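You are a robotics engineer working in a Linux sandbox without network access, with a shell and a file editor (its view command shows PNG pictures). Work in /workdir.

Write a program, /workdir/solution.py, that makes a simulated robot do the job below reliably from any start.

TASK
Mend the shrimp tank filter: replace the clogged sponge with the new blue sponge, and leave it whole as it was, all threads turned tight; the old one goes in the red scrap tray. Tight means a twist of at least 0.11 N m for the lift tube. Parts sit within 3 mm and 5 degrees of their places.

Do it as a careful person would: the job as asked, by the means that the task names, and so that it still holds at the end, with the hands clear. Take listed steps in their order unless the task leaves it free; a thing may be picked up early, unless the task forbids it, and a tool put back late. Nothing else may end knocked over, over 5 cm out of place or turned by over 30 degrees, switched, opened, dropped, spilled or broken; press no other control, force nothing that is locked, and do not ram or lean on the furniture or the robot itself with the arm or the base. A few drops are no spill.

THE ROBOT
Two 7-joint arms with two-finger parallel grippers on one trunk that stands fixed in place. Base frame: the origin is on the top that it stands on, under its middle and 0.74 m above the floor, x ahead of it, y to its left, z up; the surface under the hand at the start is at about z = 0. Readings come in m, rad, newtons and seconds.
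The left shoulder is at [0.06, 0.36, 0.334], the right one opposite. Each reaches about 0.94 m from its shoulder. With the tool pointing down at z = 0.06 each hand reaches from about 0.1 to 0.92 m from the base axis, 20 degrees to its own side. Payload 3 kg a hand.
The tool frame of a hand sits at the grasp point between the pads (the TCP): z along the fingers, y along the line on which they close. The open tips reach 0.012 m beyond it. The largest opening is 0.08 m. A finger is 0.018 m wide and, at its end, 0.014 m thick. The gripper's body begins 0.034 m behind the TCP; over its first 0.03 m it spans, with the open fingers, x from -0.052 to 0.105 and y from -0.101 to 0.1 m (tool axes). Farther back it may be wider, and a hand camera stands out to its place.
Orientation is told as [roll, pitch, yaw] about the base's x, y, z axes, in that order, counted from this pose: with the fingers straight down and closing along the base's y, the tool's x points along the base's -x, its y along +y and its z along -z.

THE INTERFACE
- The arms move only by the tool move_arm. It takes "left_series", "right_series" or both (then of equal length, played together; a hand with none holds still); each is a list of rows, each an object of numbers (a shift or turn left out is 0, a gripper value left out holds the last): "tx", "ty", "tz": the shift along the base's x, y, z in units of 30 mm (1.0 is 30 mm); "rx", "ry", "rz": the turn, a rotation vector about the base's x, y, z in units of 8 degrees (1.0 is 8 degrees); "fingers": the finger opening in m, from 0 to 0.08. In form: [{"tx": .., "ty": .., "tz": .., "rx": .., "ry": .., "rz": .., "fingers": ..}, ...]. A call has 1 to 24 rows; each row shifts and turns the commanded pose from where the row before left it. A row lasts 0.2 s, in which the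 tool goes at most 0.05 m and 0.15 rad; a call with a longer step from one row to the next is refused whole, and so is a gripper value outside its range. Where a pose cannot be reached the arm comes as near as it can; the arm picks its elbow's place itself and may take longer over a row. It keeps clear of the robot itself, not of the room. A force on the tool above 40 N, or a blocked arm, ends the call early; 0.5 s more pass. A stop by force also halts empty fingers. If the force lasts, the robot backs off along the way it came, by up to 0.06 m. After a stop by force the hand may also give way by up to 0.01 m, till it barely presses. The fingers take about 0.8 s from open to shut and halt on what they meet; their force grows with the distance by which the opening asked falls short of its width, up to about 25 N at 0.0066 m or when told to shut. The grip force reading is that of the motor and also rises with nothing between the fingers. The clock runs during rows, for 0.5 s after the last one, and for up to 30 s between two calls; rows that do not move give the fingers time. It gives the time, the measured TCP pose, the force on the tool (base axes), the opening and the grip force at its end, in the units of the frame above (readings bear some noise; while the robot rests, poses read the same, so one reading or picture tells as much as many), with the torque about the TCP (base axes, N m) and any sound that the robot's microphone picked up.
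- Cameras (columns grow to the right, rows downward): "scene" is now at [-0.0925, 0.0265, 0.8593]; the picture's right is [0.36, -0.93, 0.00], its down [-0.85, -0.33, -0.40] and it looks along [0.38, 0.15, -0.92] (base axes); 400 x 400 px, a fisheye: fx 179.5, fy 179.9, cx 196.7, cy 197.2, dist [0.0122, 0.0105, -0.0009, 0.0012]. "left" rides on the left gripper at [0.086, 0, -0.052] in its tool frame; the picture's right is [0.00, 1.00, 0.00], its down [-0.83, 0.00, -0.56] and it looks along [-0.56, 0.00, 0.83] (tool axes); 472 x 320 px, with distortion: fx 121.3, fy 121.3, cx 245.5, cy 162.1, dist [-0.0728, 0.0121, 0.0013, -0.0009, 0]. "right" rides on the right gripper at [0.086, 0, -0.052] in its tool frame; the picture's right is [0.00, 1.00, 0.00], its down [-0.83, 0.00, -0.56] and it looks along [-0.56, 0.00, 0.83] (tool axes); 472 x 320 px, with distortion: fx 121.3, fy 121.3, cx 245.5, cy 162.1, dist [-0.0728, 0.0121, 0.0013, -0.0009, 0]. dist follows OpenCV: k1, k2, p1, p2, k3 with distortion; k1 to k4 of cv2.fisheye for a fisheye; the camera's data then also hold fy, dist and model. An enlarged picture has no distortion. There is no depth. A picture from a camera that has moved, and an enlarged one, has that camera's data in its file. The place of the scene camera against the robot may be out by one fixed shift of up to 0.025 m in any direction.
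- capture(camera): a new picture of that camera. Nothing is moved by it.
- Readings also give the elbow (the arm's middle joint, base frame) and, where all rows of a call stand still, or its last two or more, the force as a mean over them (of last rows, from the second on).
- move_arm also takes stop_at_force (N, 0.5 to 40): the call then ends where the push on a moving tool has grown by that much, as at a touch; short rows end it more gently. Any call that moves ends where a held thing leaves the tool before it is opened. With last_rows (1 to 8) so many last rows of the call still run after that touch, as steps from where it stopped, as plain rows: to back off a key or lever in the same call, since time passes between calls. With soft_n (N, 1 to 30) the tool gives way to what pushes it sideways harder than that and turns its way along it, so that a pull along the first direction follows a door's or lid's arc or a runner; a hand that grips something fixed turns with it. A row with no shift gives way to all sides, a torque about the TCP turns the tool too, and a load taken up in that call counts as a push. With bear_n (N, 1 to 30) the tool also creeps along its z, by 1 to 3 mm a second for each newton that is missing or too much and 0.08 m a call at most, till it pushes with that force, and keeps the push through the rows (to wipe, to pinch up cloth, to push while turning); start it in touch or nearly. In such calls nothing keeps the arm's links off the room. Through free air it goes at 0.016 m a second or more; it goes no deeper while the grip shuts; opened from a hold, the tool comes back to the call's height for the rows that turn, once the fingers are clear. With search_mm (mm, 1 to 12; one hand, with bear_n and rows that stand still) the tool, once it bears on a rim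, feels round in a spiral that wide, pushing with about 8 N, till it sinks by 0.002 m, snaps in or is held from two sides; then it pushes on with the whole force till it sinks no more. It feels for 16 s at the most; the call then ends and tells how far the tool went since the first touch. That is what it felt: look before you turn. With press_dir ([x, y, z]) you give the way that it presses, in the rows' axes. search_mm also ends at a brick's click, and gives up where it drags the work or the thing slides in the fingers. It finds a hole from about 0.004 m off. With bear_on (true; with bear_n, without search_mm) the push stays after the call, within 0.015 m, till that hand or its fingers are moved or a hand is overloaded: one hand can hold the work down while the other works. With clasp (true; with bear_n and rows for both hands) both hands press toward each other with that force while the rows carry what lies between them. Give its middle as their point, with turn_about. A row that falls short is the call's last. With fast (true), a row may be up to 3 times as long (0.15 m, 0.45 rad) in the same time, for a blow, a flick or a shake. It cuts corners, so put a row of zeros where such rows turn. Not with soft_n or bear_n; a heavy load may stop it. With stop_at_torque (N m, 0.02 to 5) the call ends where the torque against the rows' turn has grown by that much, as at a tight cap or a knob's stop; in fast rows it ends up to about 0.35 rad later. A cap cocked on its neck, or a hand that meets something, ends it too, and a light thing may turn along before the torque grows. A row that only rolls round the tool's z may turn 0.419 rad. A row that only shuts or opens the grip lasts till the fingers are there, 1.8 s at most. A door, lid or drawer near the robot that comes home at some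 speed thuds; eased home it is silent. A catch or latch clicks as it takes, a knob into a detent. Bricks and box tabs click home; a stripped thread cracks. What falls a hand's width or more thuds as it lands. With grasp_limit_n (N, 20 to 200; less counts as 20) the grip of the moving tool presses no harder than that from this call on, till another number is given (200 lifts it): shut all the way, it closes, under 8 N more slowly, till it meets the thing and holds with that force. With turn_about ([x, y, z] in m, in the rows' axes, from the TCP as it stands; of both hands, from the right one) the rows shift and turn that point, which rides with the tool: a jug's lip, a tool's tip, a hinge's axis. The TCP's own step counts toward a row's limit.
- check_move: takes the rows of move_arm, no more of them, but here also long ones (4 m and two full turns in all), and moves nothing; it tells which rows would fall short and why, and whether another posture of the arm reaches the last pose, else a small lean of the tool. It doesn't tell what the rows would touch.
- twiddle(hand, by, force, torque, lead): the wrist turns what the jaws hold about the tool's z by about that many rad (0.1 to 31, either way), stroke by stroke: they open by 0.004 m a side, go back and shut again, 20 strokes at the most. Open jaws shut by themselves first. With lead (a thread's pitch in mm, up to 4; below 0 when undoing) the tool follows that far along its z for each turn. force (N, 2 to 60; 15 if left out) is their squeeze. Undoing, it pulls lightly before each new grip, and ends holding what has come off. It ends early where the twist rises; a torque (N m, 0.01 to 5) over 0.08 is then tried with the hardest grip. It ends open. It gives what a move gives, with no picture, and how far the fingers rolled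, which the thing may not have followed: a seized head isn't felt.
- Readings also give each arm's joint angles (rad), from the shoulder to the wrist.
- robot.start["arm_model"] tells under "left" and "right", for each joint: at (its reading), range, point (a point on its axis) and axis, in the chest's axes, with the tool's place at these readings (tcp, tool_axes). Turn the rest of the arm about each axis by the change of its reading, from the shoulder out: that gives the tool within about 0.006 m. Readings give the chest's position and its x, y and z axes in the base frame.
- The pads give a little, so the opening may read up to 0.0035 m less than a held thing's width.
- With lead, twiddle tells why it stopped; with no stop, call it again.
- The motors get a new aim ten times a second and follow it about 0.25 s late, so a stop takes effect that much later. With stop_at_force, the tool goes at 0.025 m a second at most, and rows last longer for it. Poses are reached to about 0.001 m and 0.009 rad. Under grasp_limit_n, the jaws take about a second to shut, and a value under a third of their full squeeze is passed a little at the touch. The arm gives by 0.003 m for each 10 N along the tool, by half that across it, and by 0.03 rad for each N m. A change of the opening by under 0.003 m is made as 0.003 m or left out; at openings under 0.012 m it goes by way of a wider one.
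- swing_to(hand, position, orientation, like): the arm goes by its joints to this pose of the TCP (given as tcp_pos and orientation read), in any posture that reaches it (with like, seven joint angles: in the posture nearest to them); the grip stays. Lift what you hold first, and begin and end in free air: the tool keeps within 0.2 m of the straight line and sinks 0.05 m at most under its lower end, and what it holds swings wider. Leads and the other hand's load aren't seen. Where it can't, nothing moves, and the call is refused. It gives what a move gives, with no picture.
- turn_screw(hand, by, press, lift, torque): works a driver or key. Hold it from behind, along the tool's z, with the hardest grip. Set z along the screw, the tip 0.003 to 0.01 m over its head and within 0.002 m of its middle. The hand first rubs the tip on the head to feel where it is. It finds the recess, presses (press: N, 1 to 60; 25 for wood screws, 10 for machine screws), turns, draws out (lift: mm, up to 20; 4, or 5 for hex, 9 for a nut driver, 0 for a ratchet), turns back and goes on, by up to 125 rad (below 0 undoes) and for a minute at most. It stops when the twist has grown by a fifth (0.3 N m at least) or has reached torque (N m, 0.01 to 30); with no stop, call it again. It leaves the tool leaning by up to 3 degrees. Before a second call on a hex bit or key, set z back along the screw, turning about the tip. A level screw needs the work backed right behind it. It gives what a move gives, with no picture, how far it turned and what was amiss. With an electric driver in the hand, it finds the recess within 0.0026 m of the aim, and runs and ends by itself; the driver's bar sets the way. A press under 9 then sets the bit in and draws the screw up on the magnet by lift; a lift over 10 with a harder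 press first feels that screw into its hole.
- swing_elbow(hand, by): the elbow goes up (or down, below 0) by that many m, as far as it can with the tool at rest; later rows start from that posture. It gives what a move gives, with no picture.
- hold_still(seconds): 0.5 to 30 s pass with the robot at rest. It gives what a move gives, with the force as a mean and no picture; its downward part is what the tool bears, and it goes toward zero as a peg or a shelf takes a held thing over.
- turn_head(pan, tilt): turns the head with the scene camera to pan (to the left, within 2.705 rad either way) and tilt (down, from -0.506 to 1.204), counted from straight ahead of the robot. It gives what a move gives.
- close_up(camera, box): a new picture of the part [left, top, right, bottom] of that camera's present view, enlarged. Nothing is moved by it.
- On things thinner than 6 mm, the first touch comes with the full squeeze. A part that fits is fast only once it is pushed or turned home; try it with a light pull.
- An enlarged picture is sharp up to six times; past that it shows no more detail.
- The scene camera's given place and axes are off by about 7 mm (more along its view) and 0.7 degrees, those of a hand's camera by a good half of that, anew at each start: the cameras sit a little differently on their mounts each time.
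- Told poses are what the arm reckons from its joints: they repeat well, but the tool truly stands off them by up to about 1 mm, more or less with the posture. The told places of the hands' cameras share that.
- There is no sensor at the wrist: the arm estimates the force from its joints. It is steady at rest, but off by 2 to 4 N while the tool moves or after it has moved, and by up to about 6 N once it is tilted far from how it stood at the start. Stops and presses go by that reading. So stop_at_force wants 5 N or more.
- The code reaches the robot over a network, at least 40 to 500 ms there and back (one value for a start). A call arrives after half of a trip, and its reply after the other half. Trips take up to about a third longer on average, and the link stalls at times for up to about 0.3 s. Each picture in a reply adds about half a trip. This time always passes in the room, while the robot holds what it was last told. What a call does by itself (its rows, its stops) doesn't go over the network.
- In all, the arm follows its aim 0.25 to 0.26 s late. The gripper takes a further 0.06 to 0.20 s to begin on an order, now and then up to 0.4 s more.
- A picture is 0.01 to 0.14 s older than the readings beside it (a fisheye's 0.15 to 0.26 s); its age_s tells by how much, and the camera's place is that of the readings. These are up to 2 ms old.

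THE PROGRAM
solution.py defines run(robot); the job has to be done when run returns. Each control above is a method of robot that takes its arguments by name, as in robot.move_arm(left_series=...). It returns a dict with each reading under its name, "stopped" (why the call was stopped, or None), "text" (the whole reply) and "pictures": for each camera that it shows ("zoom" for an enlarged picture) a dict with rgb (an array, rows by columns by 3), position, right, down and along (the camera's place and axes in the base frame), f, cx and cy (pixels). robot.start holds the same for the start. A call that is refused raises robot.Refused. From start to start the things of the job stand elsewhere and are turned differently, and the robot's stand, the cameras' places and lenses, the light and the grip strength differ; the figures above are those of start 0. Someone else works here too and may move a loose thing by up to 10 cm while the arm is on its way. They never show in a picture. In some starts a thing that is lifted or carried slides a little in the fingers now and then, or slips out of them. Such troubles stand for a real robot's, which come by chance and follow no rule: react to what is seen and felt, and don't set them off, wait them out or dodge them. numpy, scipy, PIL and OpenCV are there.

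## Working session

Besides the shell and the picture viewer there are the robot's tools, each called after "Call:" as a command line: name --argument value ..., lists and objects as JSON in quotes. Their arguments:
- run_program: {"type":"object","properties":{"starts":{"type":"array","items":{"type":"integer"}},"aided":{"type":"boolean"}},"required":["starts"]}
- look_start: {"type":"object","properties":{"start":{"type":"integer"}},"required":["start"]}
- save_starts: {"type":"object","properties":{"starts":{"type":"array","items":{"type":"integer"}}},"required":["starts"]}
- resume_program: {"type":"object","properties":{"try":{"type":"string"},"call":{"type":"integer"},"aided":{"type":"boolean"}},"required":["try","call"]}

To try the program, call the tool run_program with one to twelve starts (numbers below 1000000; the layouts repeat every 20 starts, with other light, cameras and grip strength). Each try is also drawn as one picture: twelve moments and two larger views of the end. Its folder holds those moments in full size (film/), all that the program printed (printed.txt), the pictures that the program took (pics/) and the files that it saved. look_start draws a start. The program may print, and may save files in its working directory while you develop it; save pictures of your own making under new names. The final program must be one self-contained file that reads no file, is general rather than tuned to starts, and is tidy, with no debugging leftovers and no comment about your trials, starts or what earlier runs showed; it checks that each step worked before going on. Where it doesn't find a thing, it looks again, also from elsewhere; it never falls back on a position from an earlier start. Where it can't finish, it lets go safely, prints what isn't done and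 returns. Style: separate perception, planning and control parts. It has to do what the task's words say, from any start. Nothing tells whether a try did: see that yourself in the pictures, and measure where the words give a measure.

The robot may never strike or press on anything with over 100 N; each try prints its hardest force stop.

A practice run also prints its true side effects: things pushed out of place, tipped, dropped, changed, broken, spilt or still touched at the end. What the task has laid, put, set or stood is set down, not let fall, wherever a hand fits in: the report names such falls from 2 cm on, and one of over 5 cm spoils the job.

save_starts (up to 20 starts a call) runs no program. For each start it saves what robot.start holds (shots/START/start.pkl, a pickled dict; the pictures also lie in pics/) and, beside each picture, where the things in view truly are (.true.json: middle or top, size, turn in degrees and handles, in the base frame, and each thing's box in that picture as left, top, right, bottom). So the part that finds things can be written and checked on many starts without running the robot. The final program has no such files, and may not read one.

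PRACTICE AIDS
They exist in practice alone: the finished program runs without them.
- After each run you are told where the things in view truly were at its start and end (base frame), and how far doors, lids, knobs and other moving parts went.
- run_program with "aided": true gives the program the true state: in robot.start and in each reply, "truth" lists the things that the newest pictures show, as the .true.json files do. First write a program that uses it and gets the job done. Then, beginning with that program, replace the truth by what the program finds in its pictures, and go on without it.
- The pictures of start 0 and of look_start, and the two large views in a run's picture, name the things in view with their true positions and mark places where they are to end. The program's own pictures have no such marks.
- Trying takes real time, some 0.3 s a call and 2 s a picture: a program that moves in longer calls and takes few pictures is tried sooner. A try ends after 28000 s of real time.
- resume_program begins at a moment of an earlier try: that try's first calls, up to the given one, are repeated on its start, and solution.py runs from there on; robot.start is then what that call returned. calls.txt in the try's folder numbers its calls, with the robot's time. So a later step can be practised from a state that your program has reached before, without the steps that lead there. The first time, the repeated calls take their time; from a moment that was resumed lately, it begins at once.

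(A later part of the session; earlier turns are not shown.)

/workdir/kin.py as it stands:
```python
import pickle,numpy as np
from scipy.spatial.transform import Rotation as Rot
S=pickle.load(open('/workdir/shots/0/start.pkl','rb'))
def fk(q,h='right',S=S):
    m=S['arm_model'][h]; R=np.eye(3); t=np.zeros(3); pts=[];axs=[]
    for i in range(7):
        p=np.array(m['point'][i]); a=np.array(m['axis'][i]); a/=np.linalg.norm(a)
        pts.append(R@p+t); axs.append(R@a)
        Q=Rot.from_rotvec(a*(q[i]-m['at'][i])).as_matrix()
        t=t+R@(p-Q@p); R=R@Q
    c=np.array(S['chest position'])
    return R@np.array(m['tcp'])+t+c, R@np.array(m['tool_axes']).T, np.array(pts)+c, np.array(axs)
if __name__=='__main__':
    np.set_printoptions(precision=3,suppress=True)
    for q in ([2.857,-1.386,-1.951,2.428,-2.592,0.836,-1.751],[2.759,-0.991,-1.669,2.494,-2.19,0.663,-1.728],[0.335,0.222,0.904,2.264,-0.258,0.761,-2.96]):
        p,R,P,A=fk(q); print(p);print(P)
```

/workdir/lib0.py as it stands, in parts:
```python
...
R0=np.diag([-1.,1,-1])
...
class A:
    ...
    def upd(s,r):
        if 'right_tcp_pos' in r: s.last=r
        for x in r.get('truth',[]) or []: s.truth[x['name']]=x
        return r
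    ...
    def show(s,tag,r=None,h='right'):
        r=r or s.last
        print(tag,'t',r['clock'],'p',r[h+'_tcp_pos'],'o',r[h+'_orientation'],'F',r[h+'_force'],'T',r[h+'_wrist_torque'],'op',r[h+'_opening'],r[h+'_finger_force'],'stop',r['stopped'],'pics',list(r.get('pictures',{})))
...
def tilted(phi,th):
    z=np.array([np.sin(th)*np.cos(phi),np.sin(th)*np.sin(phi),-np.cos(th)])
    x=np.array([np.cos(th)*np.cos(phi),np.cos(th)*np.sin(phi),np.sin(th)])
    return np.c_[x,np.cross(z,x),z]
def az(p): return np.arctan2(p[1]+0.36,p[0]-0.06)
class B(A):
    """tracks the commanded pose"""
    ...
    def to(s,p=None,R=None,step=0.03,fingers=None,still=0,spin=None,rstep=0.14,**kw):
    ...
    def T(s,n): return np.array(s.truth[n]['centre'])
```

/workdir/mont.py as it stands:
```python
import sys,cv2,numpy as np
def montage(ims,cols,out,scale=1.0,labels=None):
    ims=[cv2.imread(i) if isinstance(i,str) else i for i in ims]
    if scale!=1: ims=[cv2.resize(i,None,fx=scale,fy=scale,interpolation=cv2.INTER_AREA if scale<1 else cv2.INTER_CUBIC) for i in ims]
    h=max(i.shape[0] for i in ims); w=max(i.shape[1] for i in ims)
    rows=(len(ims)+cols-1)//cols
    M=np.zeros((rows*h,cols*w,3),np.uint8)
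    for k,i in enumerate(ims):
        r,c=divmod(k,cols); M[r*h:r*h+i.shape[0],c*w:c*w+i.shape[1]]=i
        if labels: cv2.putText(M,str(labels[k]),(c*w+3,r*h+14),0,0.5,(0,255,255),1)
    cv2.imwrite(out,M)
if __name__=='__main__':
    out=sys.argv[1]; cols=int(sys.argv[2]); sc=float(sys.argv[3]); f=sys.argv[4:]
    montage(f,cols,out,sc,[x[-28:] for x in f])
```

```bash
cd /workdir && python3 - <<'E'
import json,pickle,numpy as np
for s in range(20):
    d=pickle.load(open(f'shots/{s}/start.pkl','rb'))
    t={x['name']:x for x in json.load(open(f'shots/{s}/pics/000_scene.true.json'))['things']}
    g=lambda n:(np.round(t[n]['centre'][:2],3).tolist(),t[n]['yaw']) if n in t else None
    print(s,'F',g('sponge filter foot'),'B',g('blue sponge'),'T',g('red scrap tray'),'L',g('sponge filter leaflet'),'Lh',np.round(d['left_tcp_pos'],2),'Rh',np.round(d['right_tcp_pos'],2), np.round(d['head pan, tilt'],2))
d=pickle.load(open('shots/0/start.pkl','rb'))
print(d['arm_model'])
print([k for k in d])
print({k:v for k,v in d['pictures']['scene'].items() if k!='rgb'})
print({k:v for k,v in d['pictures']['right'].items() if k!='rgb'})
E
cat ik_study.py; cat runs/009_start0/printed.txt | cut -c1-220 | head -60
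```

```text
0 F ([0.201, 0.237], 25.0) B ([0.133, 0.1], 23.0) T ([0.315, 0.014], -9.0) L ([0.329, 0.453], -43.0) Lh [0.34 0.44 0.34] Rh [0.48 0.08 0.39] [0.37 1.16]
1 F ([0.251, 0.137], -27.0) B ([0.431, 0.164], 122.0) T ([0.411, -0.089], -163.0) L ([0.489, 0.331], -47.0) Lh [0.5  0.45 0.41] Rh [ 0.63 -0.06  0.32] [-0.18  1.2 ]
2 F ([0.234, 0.142], -55.0) B ([0.373, 0.008], 37.0) T ([0.517, -0.101], -53.0) L ([0.458, 0.272], -38.0) Lh [0.47 0.31 0.34] Rh [ 0.65 -0.15  0.37] [0.26 1.18]
3 F ([0.347, 0.3], -76.0) B ([0.194, 0.241], -136.0) T ([0.364, 0.056], 11.0) L ([0.441, 0.497], -45.0) Lh [0.44 0.51 0.32] Rh [0.53 0.07 0.37] [0.12 1.2 ]
4 F ([0.293, 0.216], -38.0) B ([0.533, 0.074], -41.0) T ([0.6, -0.061], -61.0) L ([0.52, 0.353], -42.0) Lh [0.54 0.43 0.38] Rh [0.49 0.01 0.4 ] [0.35 1.2 ]
5 F ([0.2, 0.238], -34.0) B ([0.178, 0.043], -34.0) T ([0.44, -0.03], -46.0) L ([0.34, 0.402], -36.0) Lh [0.33 0.45 0.41] Rh [0.48 0.08 0.35] [0.7  1.18]
6 F ([0.17, 0.21], 22.0) B ([0.266, 0.066], 84.0) T ([0.41, -0.043], -46.0) L ([0.262, 0.446], -56.0) Lh [0.36 0.48 0.4 ] Rh [0.6  0.04 0.36] [0.4  0.98]
7 F ([0.303, 0.168], -113.0) B ([0.252, -0.001], -67.0) T ([0.522, -0.07], -39.0) L ([0.416, 0.407], -30.0) Lh [0.5  0.45 0.33] Rh [ 0.56 -0.03  0.36] [0.01 1.2 ]
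8 F ([0.219, 0.206], 11.0) B ([0.467, 0.112], -144.0) T ([0.616, 0.135], -40.0) L ([0.405, 0.493], -50.0) Lh [0.37 0.5  0.42] Rh [0.48 0.03 0.41] [-0.31  1.2 ]
9 F ([0.262, 0.288], -70.0) B ([0.344, 0.126], 167.0) T ([0.374, -0.088], 54.0) L ([0.437, 0.411], -50.0) Lh [0.36 0.44 0.38] Rh [0.55 0.   0.37] [0.6 1.2]
10 F ([0.291, 0.142], -5.0) B ([0.441, 0.052], 44.0) T ([0.422, -0.125], -73.0) L ([0.409, 0.404], -55.0) Lh [0.45 0.38 0.33] Rh [ 0.58 -0.14  0.4 ] [0.64 0.82]
11 F ([0.251, 0.334], -82.0) B ([0.413, 0.115], -44.0) T ([0.392, -0.063], 8.0) L ([0.466, 0.429], -49.0) Lh [0.45 0.48 0.38] Rh [0.55 0.11 0.33] [0.19 1.2 ]
12 F ([0.339, 0.285], -52.0) B ([0.33, 0.056], -66.0) T ([0.556, 0.073], -36.0) L ([0.526, 0.391], -46.0) Lh [0.34 0.52 0.35] Rh [0.48 0.08 0.39] [-0.3   1.05]
13 F ([0.125, 0.144], -25.0) B ([0.179, -0.027], -87.0) T ([0.41, 0.026], 141.0) L ([0.404, 0.312], -46.0) Lh [0.35 0.44 0.32] Rh [0.56 0.07 0.35] [0.48 0.86]
14 F ([0.145, 0.167], -63.0) B ([0.398, 0.133], -95.0) T ([0.438, -0.059], -48.0) L ([0.434, 0.411], -44.0) Lh [0.37 0.5  0.41] Rh [0.48 0.08 0.4 ] [-0.26  1.14]
15 F ([0.371, 0.3], -90.0) B ([0.233, 0.159], 28.0) T ([0.516, 0.166], -26.0) L ([0.475, 0.505], -46.0) Lh [0.37 0.51 0.36] Rh [0.56 0.07 0.35] [-0.15  1.2 ]
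16 F ([0.196, 0.266], -75.0) B ([0.258, 0.12], 140.0) T ([0.435, 0.015], -28.0) L ([0.371, 0.442], -50.0) Lh [0.41 0.53 0.39] Rh [0.48 0.01 0.35] [0.39 0.95]
17 F ([0.272, 0.189], 13.0) B ([0.327, -0.006], 128.0) T ([0.541, 0.192], 40.0) L ([0.393, 0.463], -44.0) Lh [0.4  0.47 0.41] Rh [0.52 0.02 0.32] [-0.04  0.84]
18 F ([0.228, 0.222], -20.0) B ([0.419, 0.076], 13.0) T ([0.452, -0.106], -30.0) L ([0.476, 0.36], -41.0) Lh [0.37 0.45 0.42] Rh [ 0.63 -0.02  0.41] [0.19 1.11]
19 F ([0.199, 0.239], -56.0) B ([0.273, 0.007], 40.0) T ([0.467, 0.011], 38.0) L ([0.36, 0.368], -46.0) Lh [0.36 0.38 0.42] Rh [0.48 0.04 0.39] [0.24 1.2 ]
{'left': {'at': [-0.2611, -0.85242, -0.02478, 2.77054, -0.02025, 1.22348, -0.26913], 'range': [[-2.86234, 2.86234], [-1.72788, 1.72788], [-2.86234, 2.86234], [0.10472, 3.03687], [-2.86234, 2.86234], [-0.57596, 3.12414], [-3.64774, 2.07694]], 'point': [[0.06, 0.36, 0.0], [0.06, 0.36, 0.0], [-0.1699, 0.2986, 0.208], [-0.118, 0.3146, 0.2701], [0.2566, 0.4202, 0.2169], [0.2566, 0.4202, 0.2169], [0.3414, 0.4437, 0.1099]], 'axis': [[0.0, 0.0, -1.0], [-0.2581, 0.9661, 0.0], [0.7274, 0.1943, -0.6581], [-0.2738, 0.9616, -0.0187], [-0.906, -0.2514, 0.3405], [-0.2672, 0.9636, 0.0003], [0.0002, -0.0003, 1.0]], 'slides': [False, False, False, False, False, False, False], 'tcp': [0.3414, 0.4438, 0.0099], 'tool_axes': [[-1.0, -0.0013, 0.0002], [-0.0013, 1.0, 0.0003], [-0.0002, 0.0003, -1.0]]}, 'right': {'at': [0.73653, 0.15673, 0.08639, 1.70815, -0.01379, 1.27863, 0.82641], 'range': [[-2.86234, 2.86234], [-1.72788, 1.72788], [-2.86234, 2.86234], [0.10472, 3.03687], [-2.86234, 2.86234], [-0.57596, 3.12414], [-3.64774, 2.07694]], 'point': [[0.06, -0.36, 0.0], [0.06, -0.36, 0.0], [0.0965, -0.3269, 0.3122], [0.1519, -0.2671, 0.2993], [0.4181, 0.0199, 0.2672], [0.4181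, 0.0199, 0.2672], [0.4777, 0.0845, 0.1601]], 'axis': [[0.0, 0.0, 1.0], [-0.6717, 0.7408, 0.0], [0.1156, 0.1048, 0.9877], [-0.7323, 0.6808, 0.0135], [0.6489, 0.7037, -0.2893], [-0.7351, 0.678, 0.0003], [-0.001, -0.0007, -1.0]], 'slides': [False, False, False, False, False, False, False], 'tcp': [0.4776, 0.0844, 0.0601], 'tool_axes': [[-1.0, 0.0007, 0.001], [0.0007, 1.0, -0.0007], [-0.001, -0.0007, -1.0]]}}
['stopped', 'text', 'clock', 'left_tcp_pos', 'left_orientation', 'left_force', 'left_wrist_torque', 'left_opening', 'left_finger_force', 'left_joint angles', 'left_elbow', 'right_tcp_pos', 'right_orientation', 'right_force', 'right_wrist_torque', 'right_opening', 'right_finger_force', 'right_joint angles', 'right_elbow', 'chest position', 'chest axes', 'head pan, tilt', 'pictures', 'arm_model']
{'position': array([-0.0925,  0.0265,  0.8593]), 'right': array([ 0.3642, -0.9313,  0.    ]), 'down': array([-0.8525, -0.3334, -0.4027]), 'along': array([ 0.375 ,  0.1466, -0.9153]), 'f': 179.5, 'cx': 196.7, 'cy': 197.2, 'fy': 179.9, 'dist': array([ 0.0122,  0.0105, -0.0009,  0.0012]), 'model': 'fisheye', 'age_s': 0.17}
{'position': array([0.3914, 0.0847, 0.4459]), 'right': array([ 8.0e-04,  1.0e+00, -1.8e-03]), 'down': array([8.281e-01, 4.000e-04, 5.607e-01]), 'along': array([ 0.5607, -0.002 , -0.8281]), 'f': 121.3, 'cx': 245.5, 'cy': 162.1, 'fy': 121.3, 'dist': array([-0.0728,  0.0121,  0.0013, -0.0009,  0.    ]), 'model': 'radial', 'age_s': 0.033}
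import numpy as np,json
from kin import *
from lib0 import tilted,az
lim=np.array(S['arm_model']['right']['range'])
def ik(p,R,q,it=60):
    q=np.array(q,float); mid=lim.mean(1); half=(lim[:,1]-lim[:,0])/2
    for k in range(it):
        pp,RR,P,A=fk(q)
        e=np.r_[p-pp,Rot.from_matrix(R@RR.T).as_rotvec()*0.3]
        J=np.r_[np.cross(A,pp-P).T,A.T*0.3]
        Ji=J.T@np.linalg.inv(J@J.T+1e-4*np.eye(6))
        g=-((q-mid)/half)**3/half
        dq=Ji@e+(np.eye(7)-Ji@J)@g*(0.5 if k<it-8 else 0)
        q=np.clip(q+dq*min(1,0.4/np.abs(dq).max()),lim[:,0],lim[:,1])
    pp,RR,P,A=fk(q)
    e=np.r_[p-pp,Rot.from_matrix(R@RR.T).as_rotvec()*0.3]
    J=np.r_[np.cross(A,pp-P).T,A.T*0.3]
    return q,np.linalg.norm(e),np.minimum(q-lim[:,0],lim[:,1]-q).min(),np.linalg.svd(J)[1][-1],P
np.set_printoptions(precision=2,suppress=True,linewidth=200)
for p in ([0.125,0.144,0.07],[0.25,0.334,0.07],[0.371,0.3,0.07],[0.18,-0.03,0.03],[0.6,-0.06,0.035],[0.616,0.135,0.035]):
    p=np.array(p); b=az(p); print(p,np.degrees(b))
    for d in (-90,-60,-30,0,30,60,90,120):
        best=None
        for q7 in (-2.5,1.5):
          for q1 in (0,-0.8,0.8):
            r=ik(p,tilted(b+np.radians(d),np.pi/4),[b+q1,0.5,-q1,2,0,1,q7])
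            if r[1]<1e-3 and (best is None or r[2]>best[2]): best=r
        if best: print('  ',d,best[0],'margin %.2f sv %.3f'%best[2:4],'elbow',best[4][3],'wrist',best[4][4])
        else: print('  ',d,'none')
every row is in reach
{'stopped': None, 'every row is in reach': '', 'truth': [{'name': 'sponge filter foot', 'centre': [0.201, 0.237, 0.068], 'size': [0.116, 0.116, 0.136], 'yaw': 25.0, 'tilt': 0, 'foot_top_z': [0.0, 0.136]}, {'name': 'filte
right hand would fall short: row 1 (row 1: the arm is stretched; short by 0.706 m and 0.0 rad; no clear posture reaches the last pose from here)
{'stopped': None, 'right hand would fall short': 'row 1 (row 1: the arm is stretched; short by 0.706 m and 0.0 rad; no clear posture reaches the last pose from here)', 'truth': [{'name': 'sponge filter foot', 'centre': [
left t 2.9 p [0.2768, 0.6379, 0.4688] o [0.016, -0.014, 0.62] F [-0.1, 0.7, 2.2] T [-0.06, 0.01, 0.06] op 0.0799 0.0 stop stopped in row 10 (left hand): the force on the tool passed its limit at 46 N (the readings are fr
[-0.578, -0.688, -0.234, 2.339, -0.162, 1.463, -0.124]
high dp [ 27.  -15.2   3.7] dR [   1.   -4. -140.] [0.942, 0.164, 0.374, 1.789, -0.068, 1.199, 0.136] None
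rel 180 dp [ 27.5 -15.4 138.8] dR [   1.   -3. -133.] [0.941, 0.164, 0.374, 1.791, -0.066, 1.197, 0.127] None
rel 90 dp [ 27.9 -15.8 138.5] dR [  -1.   -5. -142.] [1.019, 0.159, 0.29, 1.791, -0.054, 1.199, 1.698] None
rel 180 dp [ 28.1 -15.3 138.8] dR [   4.    2. -138.] [0.908, 0.166, 0.407, 1.792, -0.066, 1.196, 0.131] None
rel 270 dp [ 27.8 -15.4 138.9] dR [   5.    3. -131.] [0.792, 0.173, 0.531, 1.792, -0.091, 1.197, -1.429] None
rel 360 dp [ 28.2 -15.7 138.6] dR [   1.    2. -138.] [0.93, 0.164, 0.382, 1.791, -0.063, 1.199, -3.012] None
nadir 270 dp [111.6 -35.4 138.6] dR [2.000e+00 1.000e+00 1.432e+03] [0.93, 0.164, 0.382, 1.791, -0.063, 1.199, -3.011] None
nadir 180 dp [110.1 -35.1 139. ] dR [   6.   -2. 1426.] [1.082, 0.482, 0.122, 1.318, -0.056, 1.342, -1.562] None
v dp [111.1 -35.9 137.9] dR [  -4.   -2. 1420.] [1.157, 0.176, -0.009, 1.723, -0.002, 1.243, -0.038] None
tilt dp [110.9 -35.6 137.4] dR [ 922. -401. 1008.] [0.984, 0.276, -0.063, 1.698, 0.778, 1.452, -0.309] None
corr [-110.9   35.6 -137.4] -> [ 1.1 -0.2  0.3]
corr [-1.1  0.2 -0.3] -> [0.  0.3 0.6]
corr [ 0.  -0.3 -0.6] -> [ 0.   0.1 -0.7]
corr [ 0.  -0.1  0.7] -> [0.  0.2 0.2]
corr [ 0.  -0.2 -0.2] -> [0.  0.2 0.1]
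corr [ 0.  -0.2 -0.1] -> [-0.7 -0.8 -0.1]
corr [0.7 0.8 0.1] -> [0.1 0.6 0. ]
corr [-0.1 -0.6  0. ] -> [ 0.6 -0.4 -0.1]
still [ 0.6 -0.4 -0.1]
```

View /workdir/start0/pics/000_scene.png

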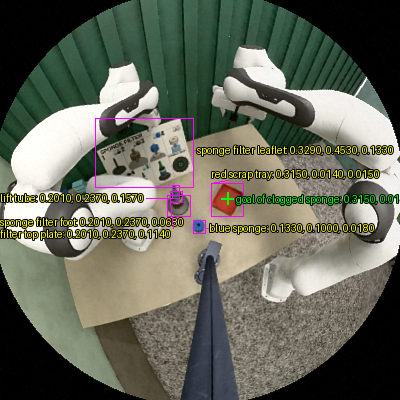

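```bash
cd /workdir && ls runs/009_start15/pics runs/008_start2/pics | grep png | tr '\n' ' ' && python3 mont.py v/a.png 3 1 $(ls runs/009_start15/pics/*.png | tail -12)
```

```text
104_scene.png 105_scene.png 108_right.png 109_zoom.png 111_right.png 112_zoom.png 116_right.png 117_zoom.png 118_scene.png 124_right.png 125_zoom.png 128_scene.png 131_right.png 132_zoom.png 140_right.png 141_zoom.png 149_right.png 150_zoom.png 151_scene.png 158_right.png 159_zoom.png 161_scene.png 164_right.png 165_zoom.png 167_right.png 168_zoom.png 170_right.png 171_zoom.png 180_right.png 181_zoom.png 184_right.png 185_zoom.png 186_scene.png 000_left.png 000_right.png 000_scene.png 006_scene.png 007_zoom.png 009_right.png 013_right.png 014_zoom.png 016_right.png 017_zoom.png 020_right.png 021_zoom.png 023_right.png 024_zoom.png 027_right.png 028_zoom.png 030_right.png 031_zoom.png 035_right.png 036_zoom.png 
```

View /workdir/v/a.png

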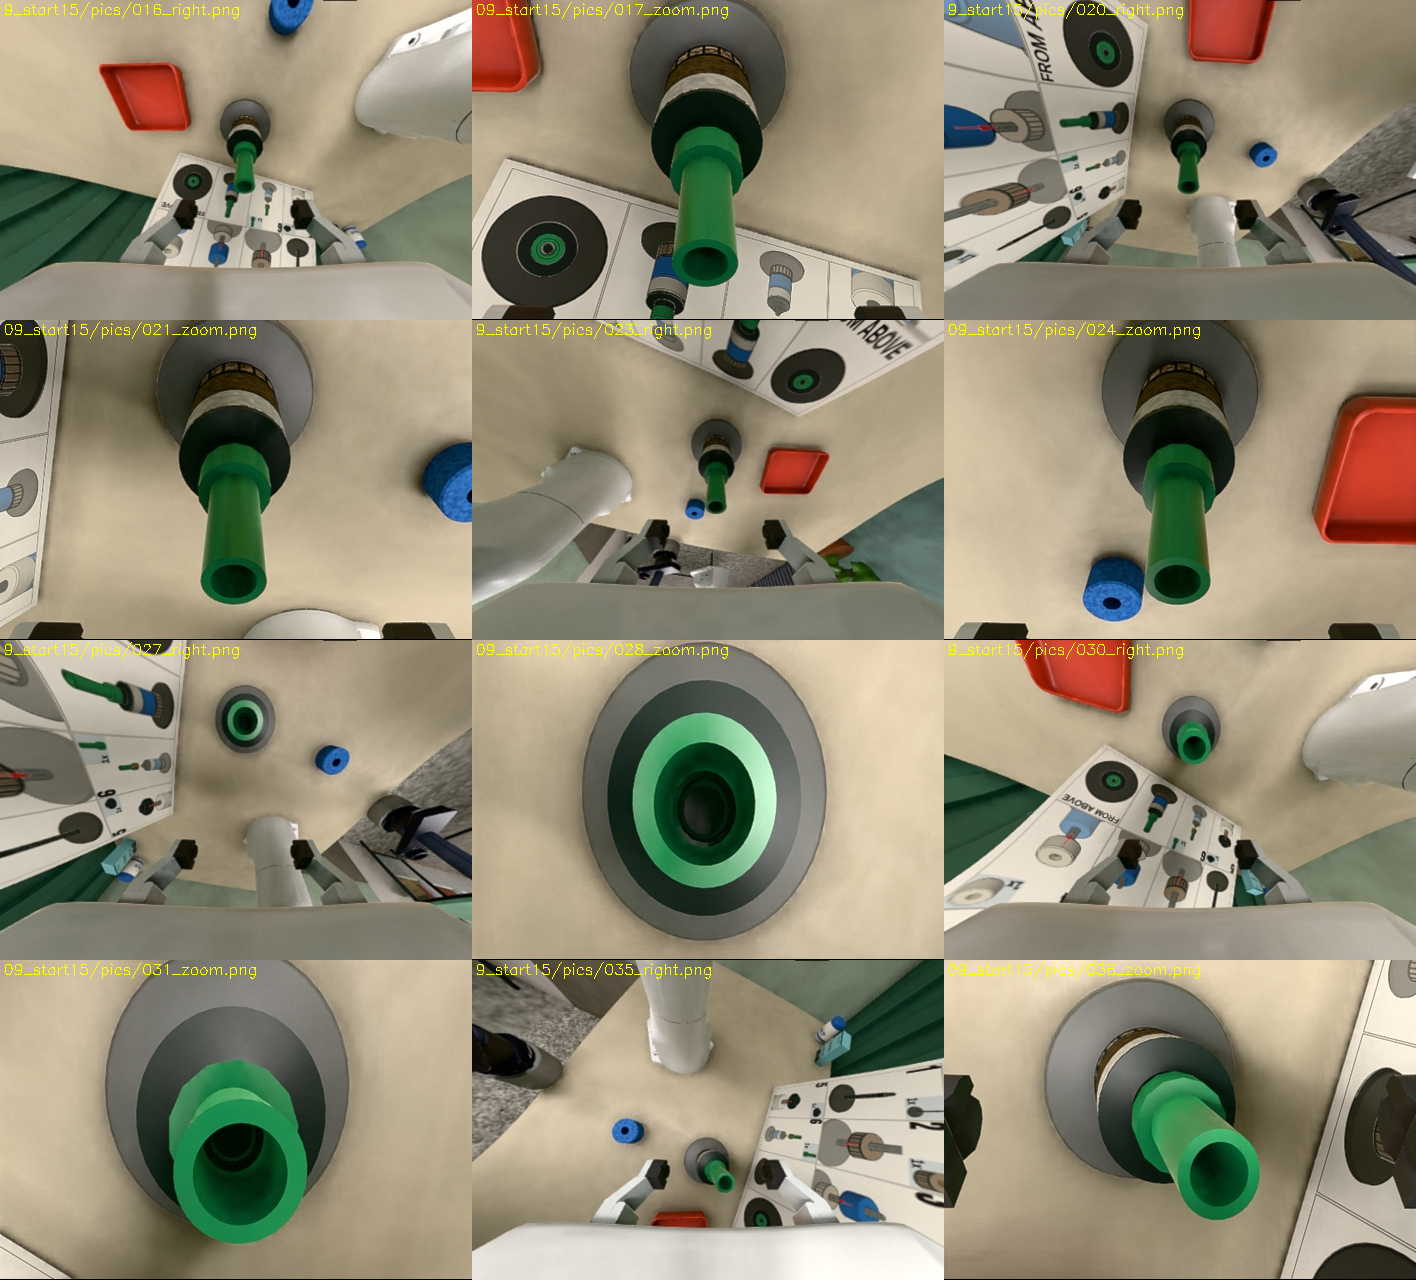

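```bash
cd /workdir && python3 mont.py v/a.png 3 1 $(ls runs/008_start2/pics/*zoom.png) && grep -v "^ *$" runs/008_start2/printed.txt | cut -c1-200 | head -60
```

```text
    sponge filter foot {'centre': [0.235, 0.141, 0.068], 'size': [0.116, 0.116, 0.136], 'yaw': -123.0, 'tilt': 0, 'foot_top_z': [0.0, 0.136]}
above t 141.3 p [0.2351, 0.1411, 0.1992] o [0.003, -0.003, -1.906] F [1.5, 0.2, -0.3] T [-0.09, 0.07, -0.2] op 0.0797 0.0 stop None pics []
[0.335, 0.222, 0.904, 2.264, -0.258, 0.761, -2.96]
down t 144.3 p [0.2353, 0.1416, 0.1248] o [0.002, -0.002, -1.909] F [0.6, 0.5, 0.2] T [-0.02, 0.15, 0.12] op 0.0797 0.1 stop None pics []
shut t 146.0 p [0.2354, 0.1414, 0.1249] o [0.002, -0.002, -1.909] F [0.7, 0.5, 0.2] T [-0.02, 0.17, 0.12] op 0.0287 31.6 stop None pics []
lift t 148.4 p [0.2355, 0.1413, 0.165] o [0.003, -0.002, -1.909] F [-0.6, 0.1, 0.3] T [-0.06, 0.14, -0.03] op 0.0287 31.6 stop None pics []
    filter top plate {'centre': [0.235, 0.141, 0.154], 'size': [0.056, 0.056, 0.016], 'yaw': -124.0, 'tilt': 0, 'foot_top_z': [0.146, 0.162]}
    white sponge {'centre': [0.235, 0.141, 0.093], 'size': [0.056, 0.056, 0.026], 'yaw': -124.0, 'tilt': 0, 'foot_top_z': [0.08, 0.106]}
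set t 153.8 p [0.2798, -0.0493, 0.0353] o [-0.005, 0.004, -1.909] F [0.5, 0.5, -0.3] T [-0.09, 0.18, -0.01] op 0.0287 31.0 stop stopped in row 3 (right hand): the force on the tool changed by as much 
    filter top plate {'centre': [0.284, -0.052, 0.008], 'size': [0.056, 0.056, 0.016], 'yaw': -123.0, 'tilt': 0, 'foot_top_z': [0.0, 0.016]}
down t 163.7 p [0.2352, 0.1416, 0.106] o [0.0, -0.003, -1.911] F [0.3, 0.0, -1.1] T [-0.15, 0.19, -0.09] op 0.0797 0.0 stop None pics []
grip 0.058 t 164.9 p [0.2351, 0.1416, 0.1061] o [0.0, -0.003, -1.911] F [0.3, 0.1, -1.1] T [-0.15, 0.19, -0.09] op 0.0577 0.1 stop None pics []
grip 0.054 t 166.3 p [0.2352, 0.1416, 0.1061] o [0.0, -0.003, -1.911] F [0.4, 0.1, -0.9] T [-0.15, 0.19, -0.09] op 0.054 1.3 stop None pics []
grip 0.051 t 167.4 p [0.2351, 0.1417, 0.1062] o [0.0, -0.003, -1.911] F [0.1, 0.1, -0.5] T [-0.14, 0.22, -0.1] op 0.0507 1.1 stop stopped in row 1 (right hand): the held thing left the tool; the comma
grip 0.048 t 168.4 p [0.235, 0.1416, 0.1062] o [0.0, -0.003, -1.911] F [-0.4, -0.6, -0.8] T [-0.17, 0.17, -0.09] op 0.05 7.3 stop None pics []
grip 0.044 t 169.4 p [0.235, 0.1415, 0.1062] o [0.0, -0.003, -1.909] F [0.1, 0.0, -1.0] T [-0.15, 0.2, -0.09] op 0.0491 19.6 stop None pics []
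lift t 171.3 p [0.2347, 0.1412, 0.1092] o [0.0, -0.003, -1.909] F [0.7, -0.9, -1.8] T [-0.14, 0.32, -0.07] op 0.0491 19.5 stop None pics []
lift t 172.9 p [0.2353, 0.1415, 0.1129] o [-0.002, -0.002, -1.909] F [0.5, -1.3, -5.2] T [-0.09, 0.31, -0.09] op 0.0491 19.3 stop None pics []
lift t 174.5 p [0.2354, 0.1411, 0.117] o [0.0, -0.004, -1.909] F [0.9, -0.4, -3.7] T [-0.23, 0.39, -0.03] op 0.049 18.4 stop None pics []
lift t 176.1 p [0.2348, 0.1419, 0.1211] o [0.0, -0.004, -1.911] F [0.1, 1.0, -3.5] T [-0.28, 0.12, -0.14] op 0.0491 19.8 stop None pics []
lift t 177.5 p [0.2342, 0.1416, 0.1255] o [0.0, -0.004, -1.911] F [-1.0, 0.5, -3.1] T [-0.18, 0.24, -0.12] op 0.049 18.3 stop None pics []
lift t 179.5 p [0.2354, 0.1419, 0.1635] o [0.0, -0.002, -1.911] F [0.5, -0.6, 0.1] T [-0.12, 0.01, -0.05] op 0.0437 2.2 stop stopped in row 8 (right hand): the held thing left the tool; the commanded 
    white sponge {'centre': [0.235, 0.14, 0.15], 'size': [0.056, 0.056, 0.026], 'yaw': -120.0, 'tilt': 0, 'foot_top_z': [0.137, 0.163]}
    clogged sponge {'centre': [0.235, 0.139, 0.062], 'size': [0.056, 0.056, 0.036], 'yaw': -130.0, 'tilt': 0, 'foot_top_z': [0.044, 0.08]}
    sponge filter foot {'centre': [0.234, 0.14, 0.068], 'size': [0.116, 0.116, 0.136], 'yaw': -129.0, 'tilt': 0, 'foot_top_z': [0.0, 0.136]}
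set t 188.8 p [0.3603, -0.1203, 0.0261] o [0.0, -0.003, -1.911] F [1.0, -0.4, -0.2] T [-0.11, 0.31, 0.03] op 0.0435 2.1 stop stopped in row 9 (right hand): the force on the tool changed by as much as 
    white sponge {'centre': [0.359, -0.122, 0.013], 'size': [0.056, 0.056, 0.026], 'yaw': -120.0, 'tilt': 0, 'foot_top_z': [0.0, 0.026]}
tilted t 196.4 p [0.2351, 0.1414, 0.1997] o [-0.005, 0.787, -1.913] F [-0.4, 0.4, -1.6] T [-0.05, -0.1, -0.08] op 0.0797 0.1 stop None pics []
[2.759, -0.991, -1.669, 2.494, -2.19, 0.663, -1.728]
down t 200.3 p [0.2362, 0.1412, 0.1097] o [-0.004, 0.787, -1.911] F [0.9, 1.6, -1.2] T [-0.37, 0.02, 0.14] op 0.0797 0.1 stop None pics []
down t 202.8 p [0.2348, 0.1413, 0.0694] o [-0.004, 0.787, -1.911] F [-0.5, 0.4, -0.6] T [-0.16, 0.15, 0.06] op 0.0797 0.1 stop None pics []
[2.857, -1.386, -1.951, 2.428, -2.592, 0.836, -1.751]
grip 0.054 t 204.5 p [0.2347, 0.1412, 0.0694] o [-0.004, 0.787, -1.911] F [-0.5, 0.1, -0.9] T [-0.16, 0.14, 0.07] op 0.0538 0.6 stop stopped in row 1 (right hand): the held thing left the tool; the co
grip 0.05 t 206.2 p [0.2348, 0.1414, 0.0695] o [-0.004, 0.787, -1.911] F [-0.5, 0.1, -1.5] T [-0.1, 0.08, 0.07] op 0.0507 3.1 stop None pics []
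grip 0.046 t 207.2 p [0.2352, 0.1415, 0.0695] o [-0.002, 0.787, -1.908] F [-0.4, 1.6, -1.7] T [-0.04, 0.06, 0.15] op 0.0501 17.3 stop None pics []
lift t 208.8 p [0.2347, 0.1417, 0.0736] o [-0.004, 0.787, -1.911] F [1.1, 0.4, -1.5] T [-0.1, 0.17, -0.06] op 0.0496 15.4 stop None pics []
lift t 210.4 p [0.2351, 0.1415, 0.0768] o [-0.004, 0.785, -1.911] F [0.2, 2.1, -3.0] T [-0.31, -0.09, -0.14] op 0.0491 13.9 stop None pics []
lift t 212.0 p [0.2347, 0.1412, 0.0809] o [-0.004, 0.785, -1.911] F [-0.7, 1.7, -4.0] T [-0.27, 0.02, -0.18] op 0.0491 14.4 stop None pics []
lift t 214.6 p [0.2343, 0.1417, 0.1301] o [-0.004, 0.787, -1.911] F [-1.1, 0.3, -4.6] T [-0.29, -0.02, -0.2] op 0.0498 16.6 stop None pics []
lift t 217.2 p [0.235, 0.141, 0.1704] o [-0.005, 0.787, -1.911] F [0.5, -0.4, -2.2] T [-0.18, 0.05, -0.12] op 0.047 2.2 stop None pics []
    clogged sponge {'centre': [0.232, 0.134, 0.152], 'size': [0.056, 0.056, 0.036], 'yaw': -120.0, 'tilt': 3, 'foot_top_z': [0.133, 0.172]}
    sponge filter foot {'centre': [0.23, 0.132, 0.068], 'size': [0.116, 0.116, 0.136], 'yaw': -126.0, 'tilt': 0, 'foot_top_z': [0.0, 0.136]}
    filter stone basket {'centre': [0.23, 0.132, 0.032], 'size': [0.056, 0.056, 0.024], 'yaw': -126.0, 'tilt': 0, 'foot_top_z': [0.02, 0.044]}
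```

View /workdir/v/a.png

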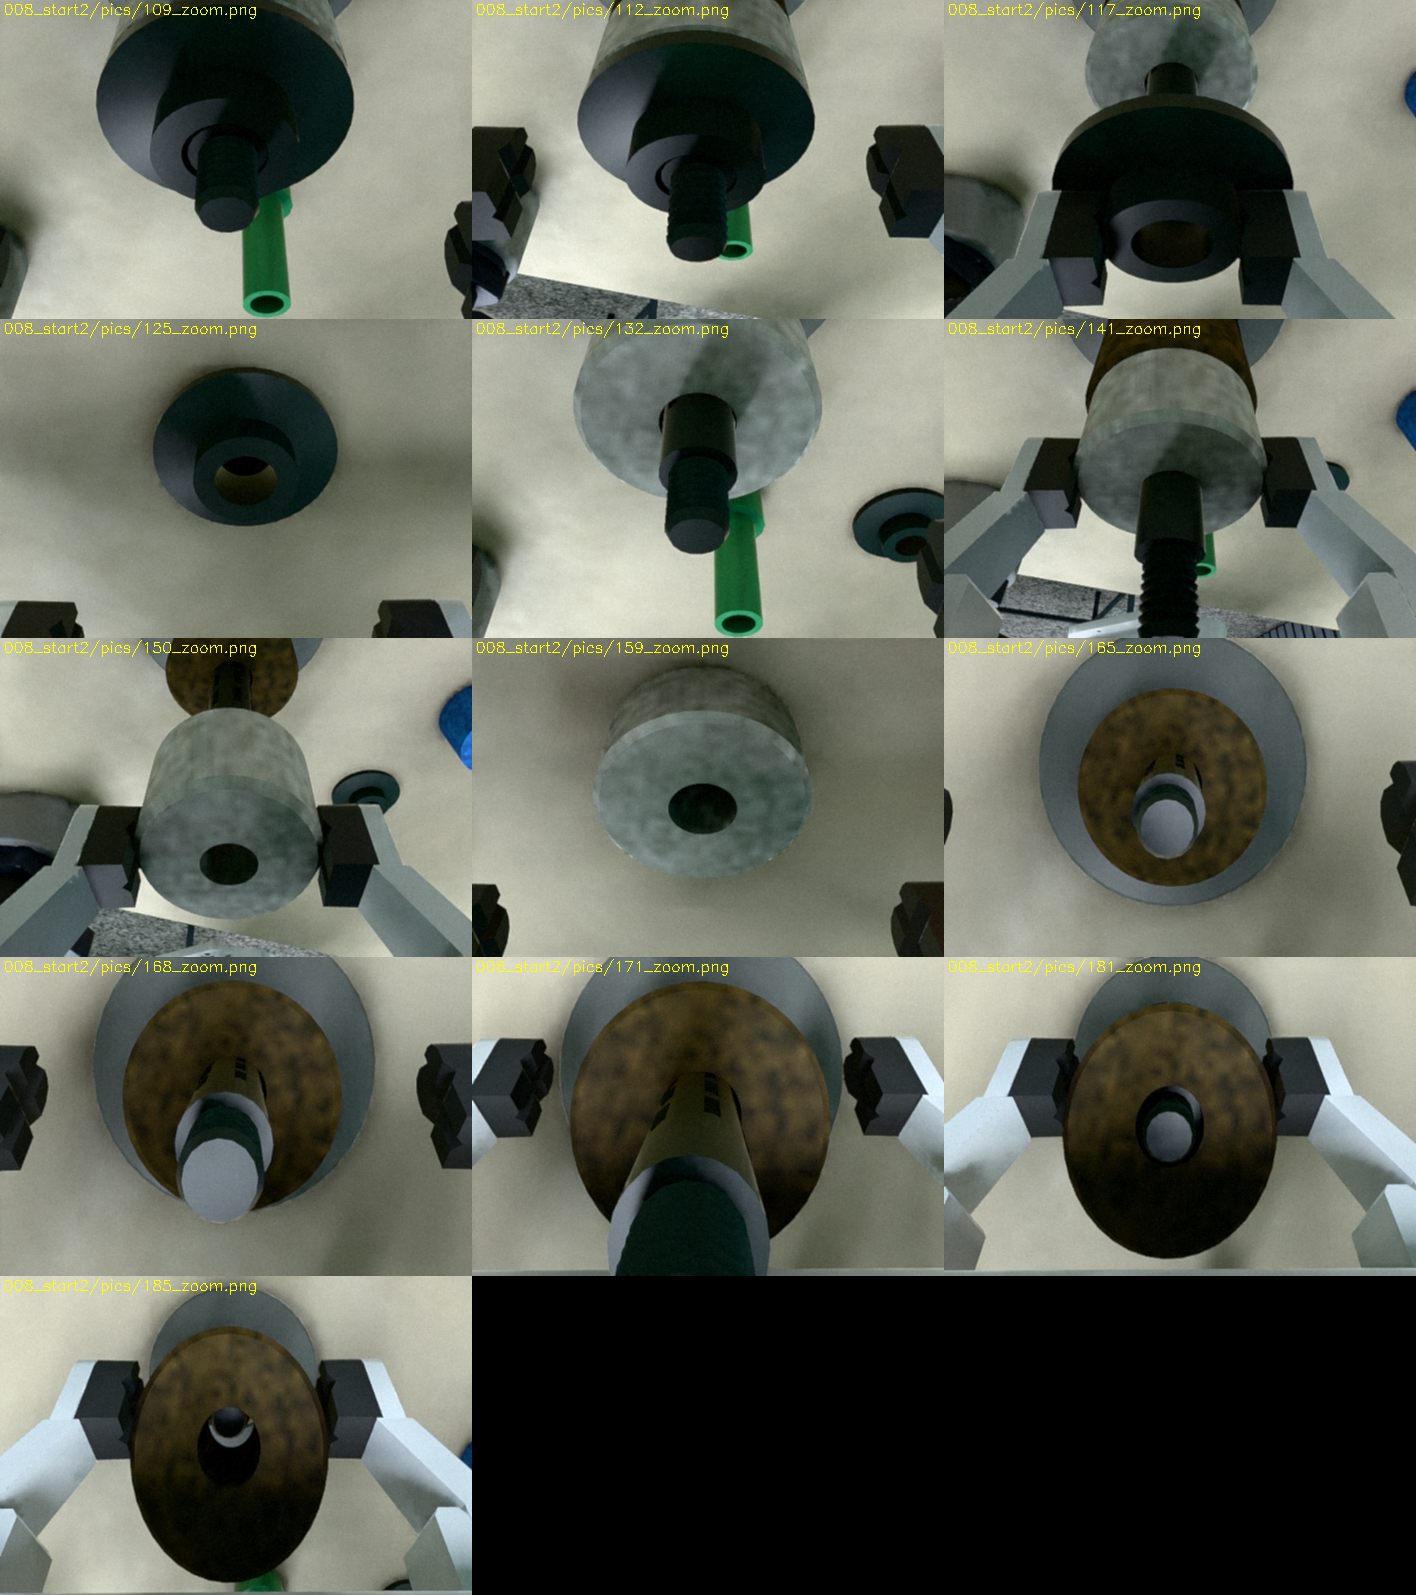

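```bash
cd /workdir && ls runs/008_start2/pics | head -8 && cat runs/008_start2/pics/109_zoom.json
cat lib0.py > solution.py && cat >> solution.py <<'E'
def fk(S,h,q):
    m=S['arm_model'][h]; R=np.eye(3); t=np.zeros(3)
    for i in range(7):
        p=np.array(m['point'][i]); a=np.array(m['axis'][i]); a/=np.linalg.norm(a)
        Q=Rot.from_rotvec(a*(q[i]-m['at'][i])).as_matrix()
        t=t+R@(p-Q@p); R=R@Q
    C=np.array(S['chest axes']).T
    return C@(R@np.array(m['tcp'])+t)+np.array(S['chest position']), C@R@np.array(m['tool_axes']).T
def run(robot):
    a=B(robot); S=robot.start
    F=a.T('sponge filter foot')[:2]; Bl=a.T('blue sponge')[:2]
    azi=np.arctan2(F[1]-0.36,F[0]-0.06)
    q=[-azi,-0.25,0,0.7,0,1.9,0]
    p,R=fk(S,'left',q); o=Rot.from_matrix(R@R0).as_euler('xyz')
    print('stow',np.round(p,3),np.round(o,2))
    try:
        r=a.upd(robot.swing_to(hand='left',position=[float(x) for x in p],orientation=[float(x) for x in o],like=[float(x) for x in q])); print(r['clock'],r['stopped'],r['left_joint angles'],np.round(q,2))
    except robot.Refused as e: print('refused',e)
    # survey
    P=np.array([0.30,0.03,0.36]); 
    a.to(P,tilted(np.radians(135),0),step=0.04); a.show('s0')
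    a.to(P,tilted(np.radians(225),0),step=0.04); a.to(P,tilted(np.radians(225),np.radians(15)));a.show('s1')
    robot.capture(camera='right')
    robot.close_up(camera='right',box=[100,20,390,216])
    robot.capture(camera='scene')
    def seq(ws):
        rows=[]; p,R=a.cp,a.cR
        for (P,psi,th) in ws:
            Q=tilted(psi,th); d=(np.array(P)-p)/0.03; w=np.degrees(Rot.from_matrix(Q@R.T).as_rotvec())/8
            rows.append({k:float(v) for k,v in zip(('tx','ty','tz','rx','ry','rz'),(*d,*w))}); p,R=np.array(P),Q
        return rows
    def ok(ws):
        try: t=robot.check_move(right_series=seq(ws))['text']
        except robot.Refused as e: return 'R'+str(e)[:60]
        return '+' if 'every row' in t else '-'
    def test(tag,X,z,th,rels,zh=0.26):
        b=az(X); out=[]
        for rel in rels:
            psi=b+np.radians(rel); mid=(psi+np.radians(225))/2
            out.append('%d%s'%(rel,ok([([*(P[:2]),0.3],mid,0),([*P[:2],0.3],psi,th),([*X,zh],psi,th),([*X,z],psi,th)])))
        print(tag,' '.join(out))
    t0=time.time()
    test('tube',F,0.17,0,range(60,381,20))
    test('white',F,0.105,0,range(60,381,20))
    test('tilt',F,0.072,np.pi/4,range(40,321,20))
    test('blue',Bl,0.028,np.pi/4,range(40,321,20),0.12)
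    print('clock',robot.hold_still(seconds=0.5)['clock'],time.time()-t0)
E
```

```text
104_scene.json
104_scene.png
105_scene.json
105_scene.png
108_right.json
108_right.png
109_zoom.json
109_zoom.png
{"position": [0.2633, 0.2231, 0.2016], "right": [0.9432, -0.3322, 0.0022], "down": [-0.2752, -0.7777, 0.5652], "along": [-0.1861, -0.5337, -0.8249], "f": 541.0, "cx": 238.0, "cy": 40.8, "age_s": 0.035}
```

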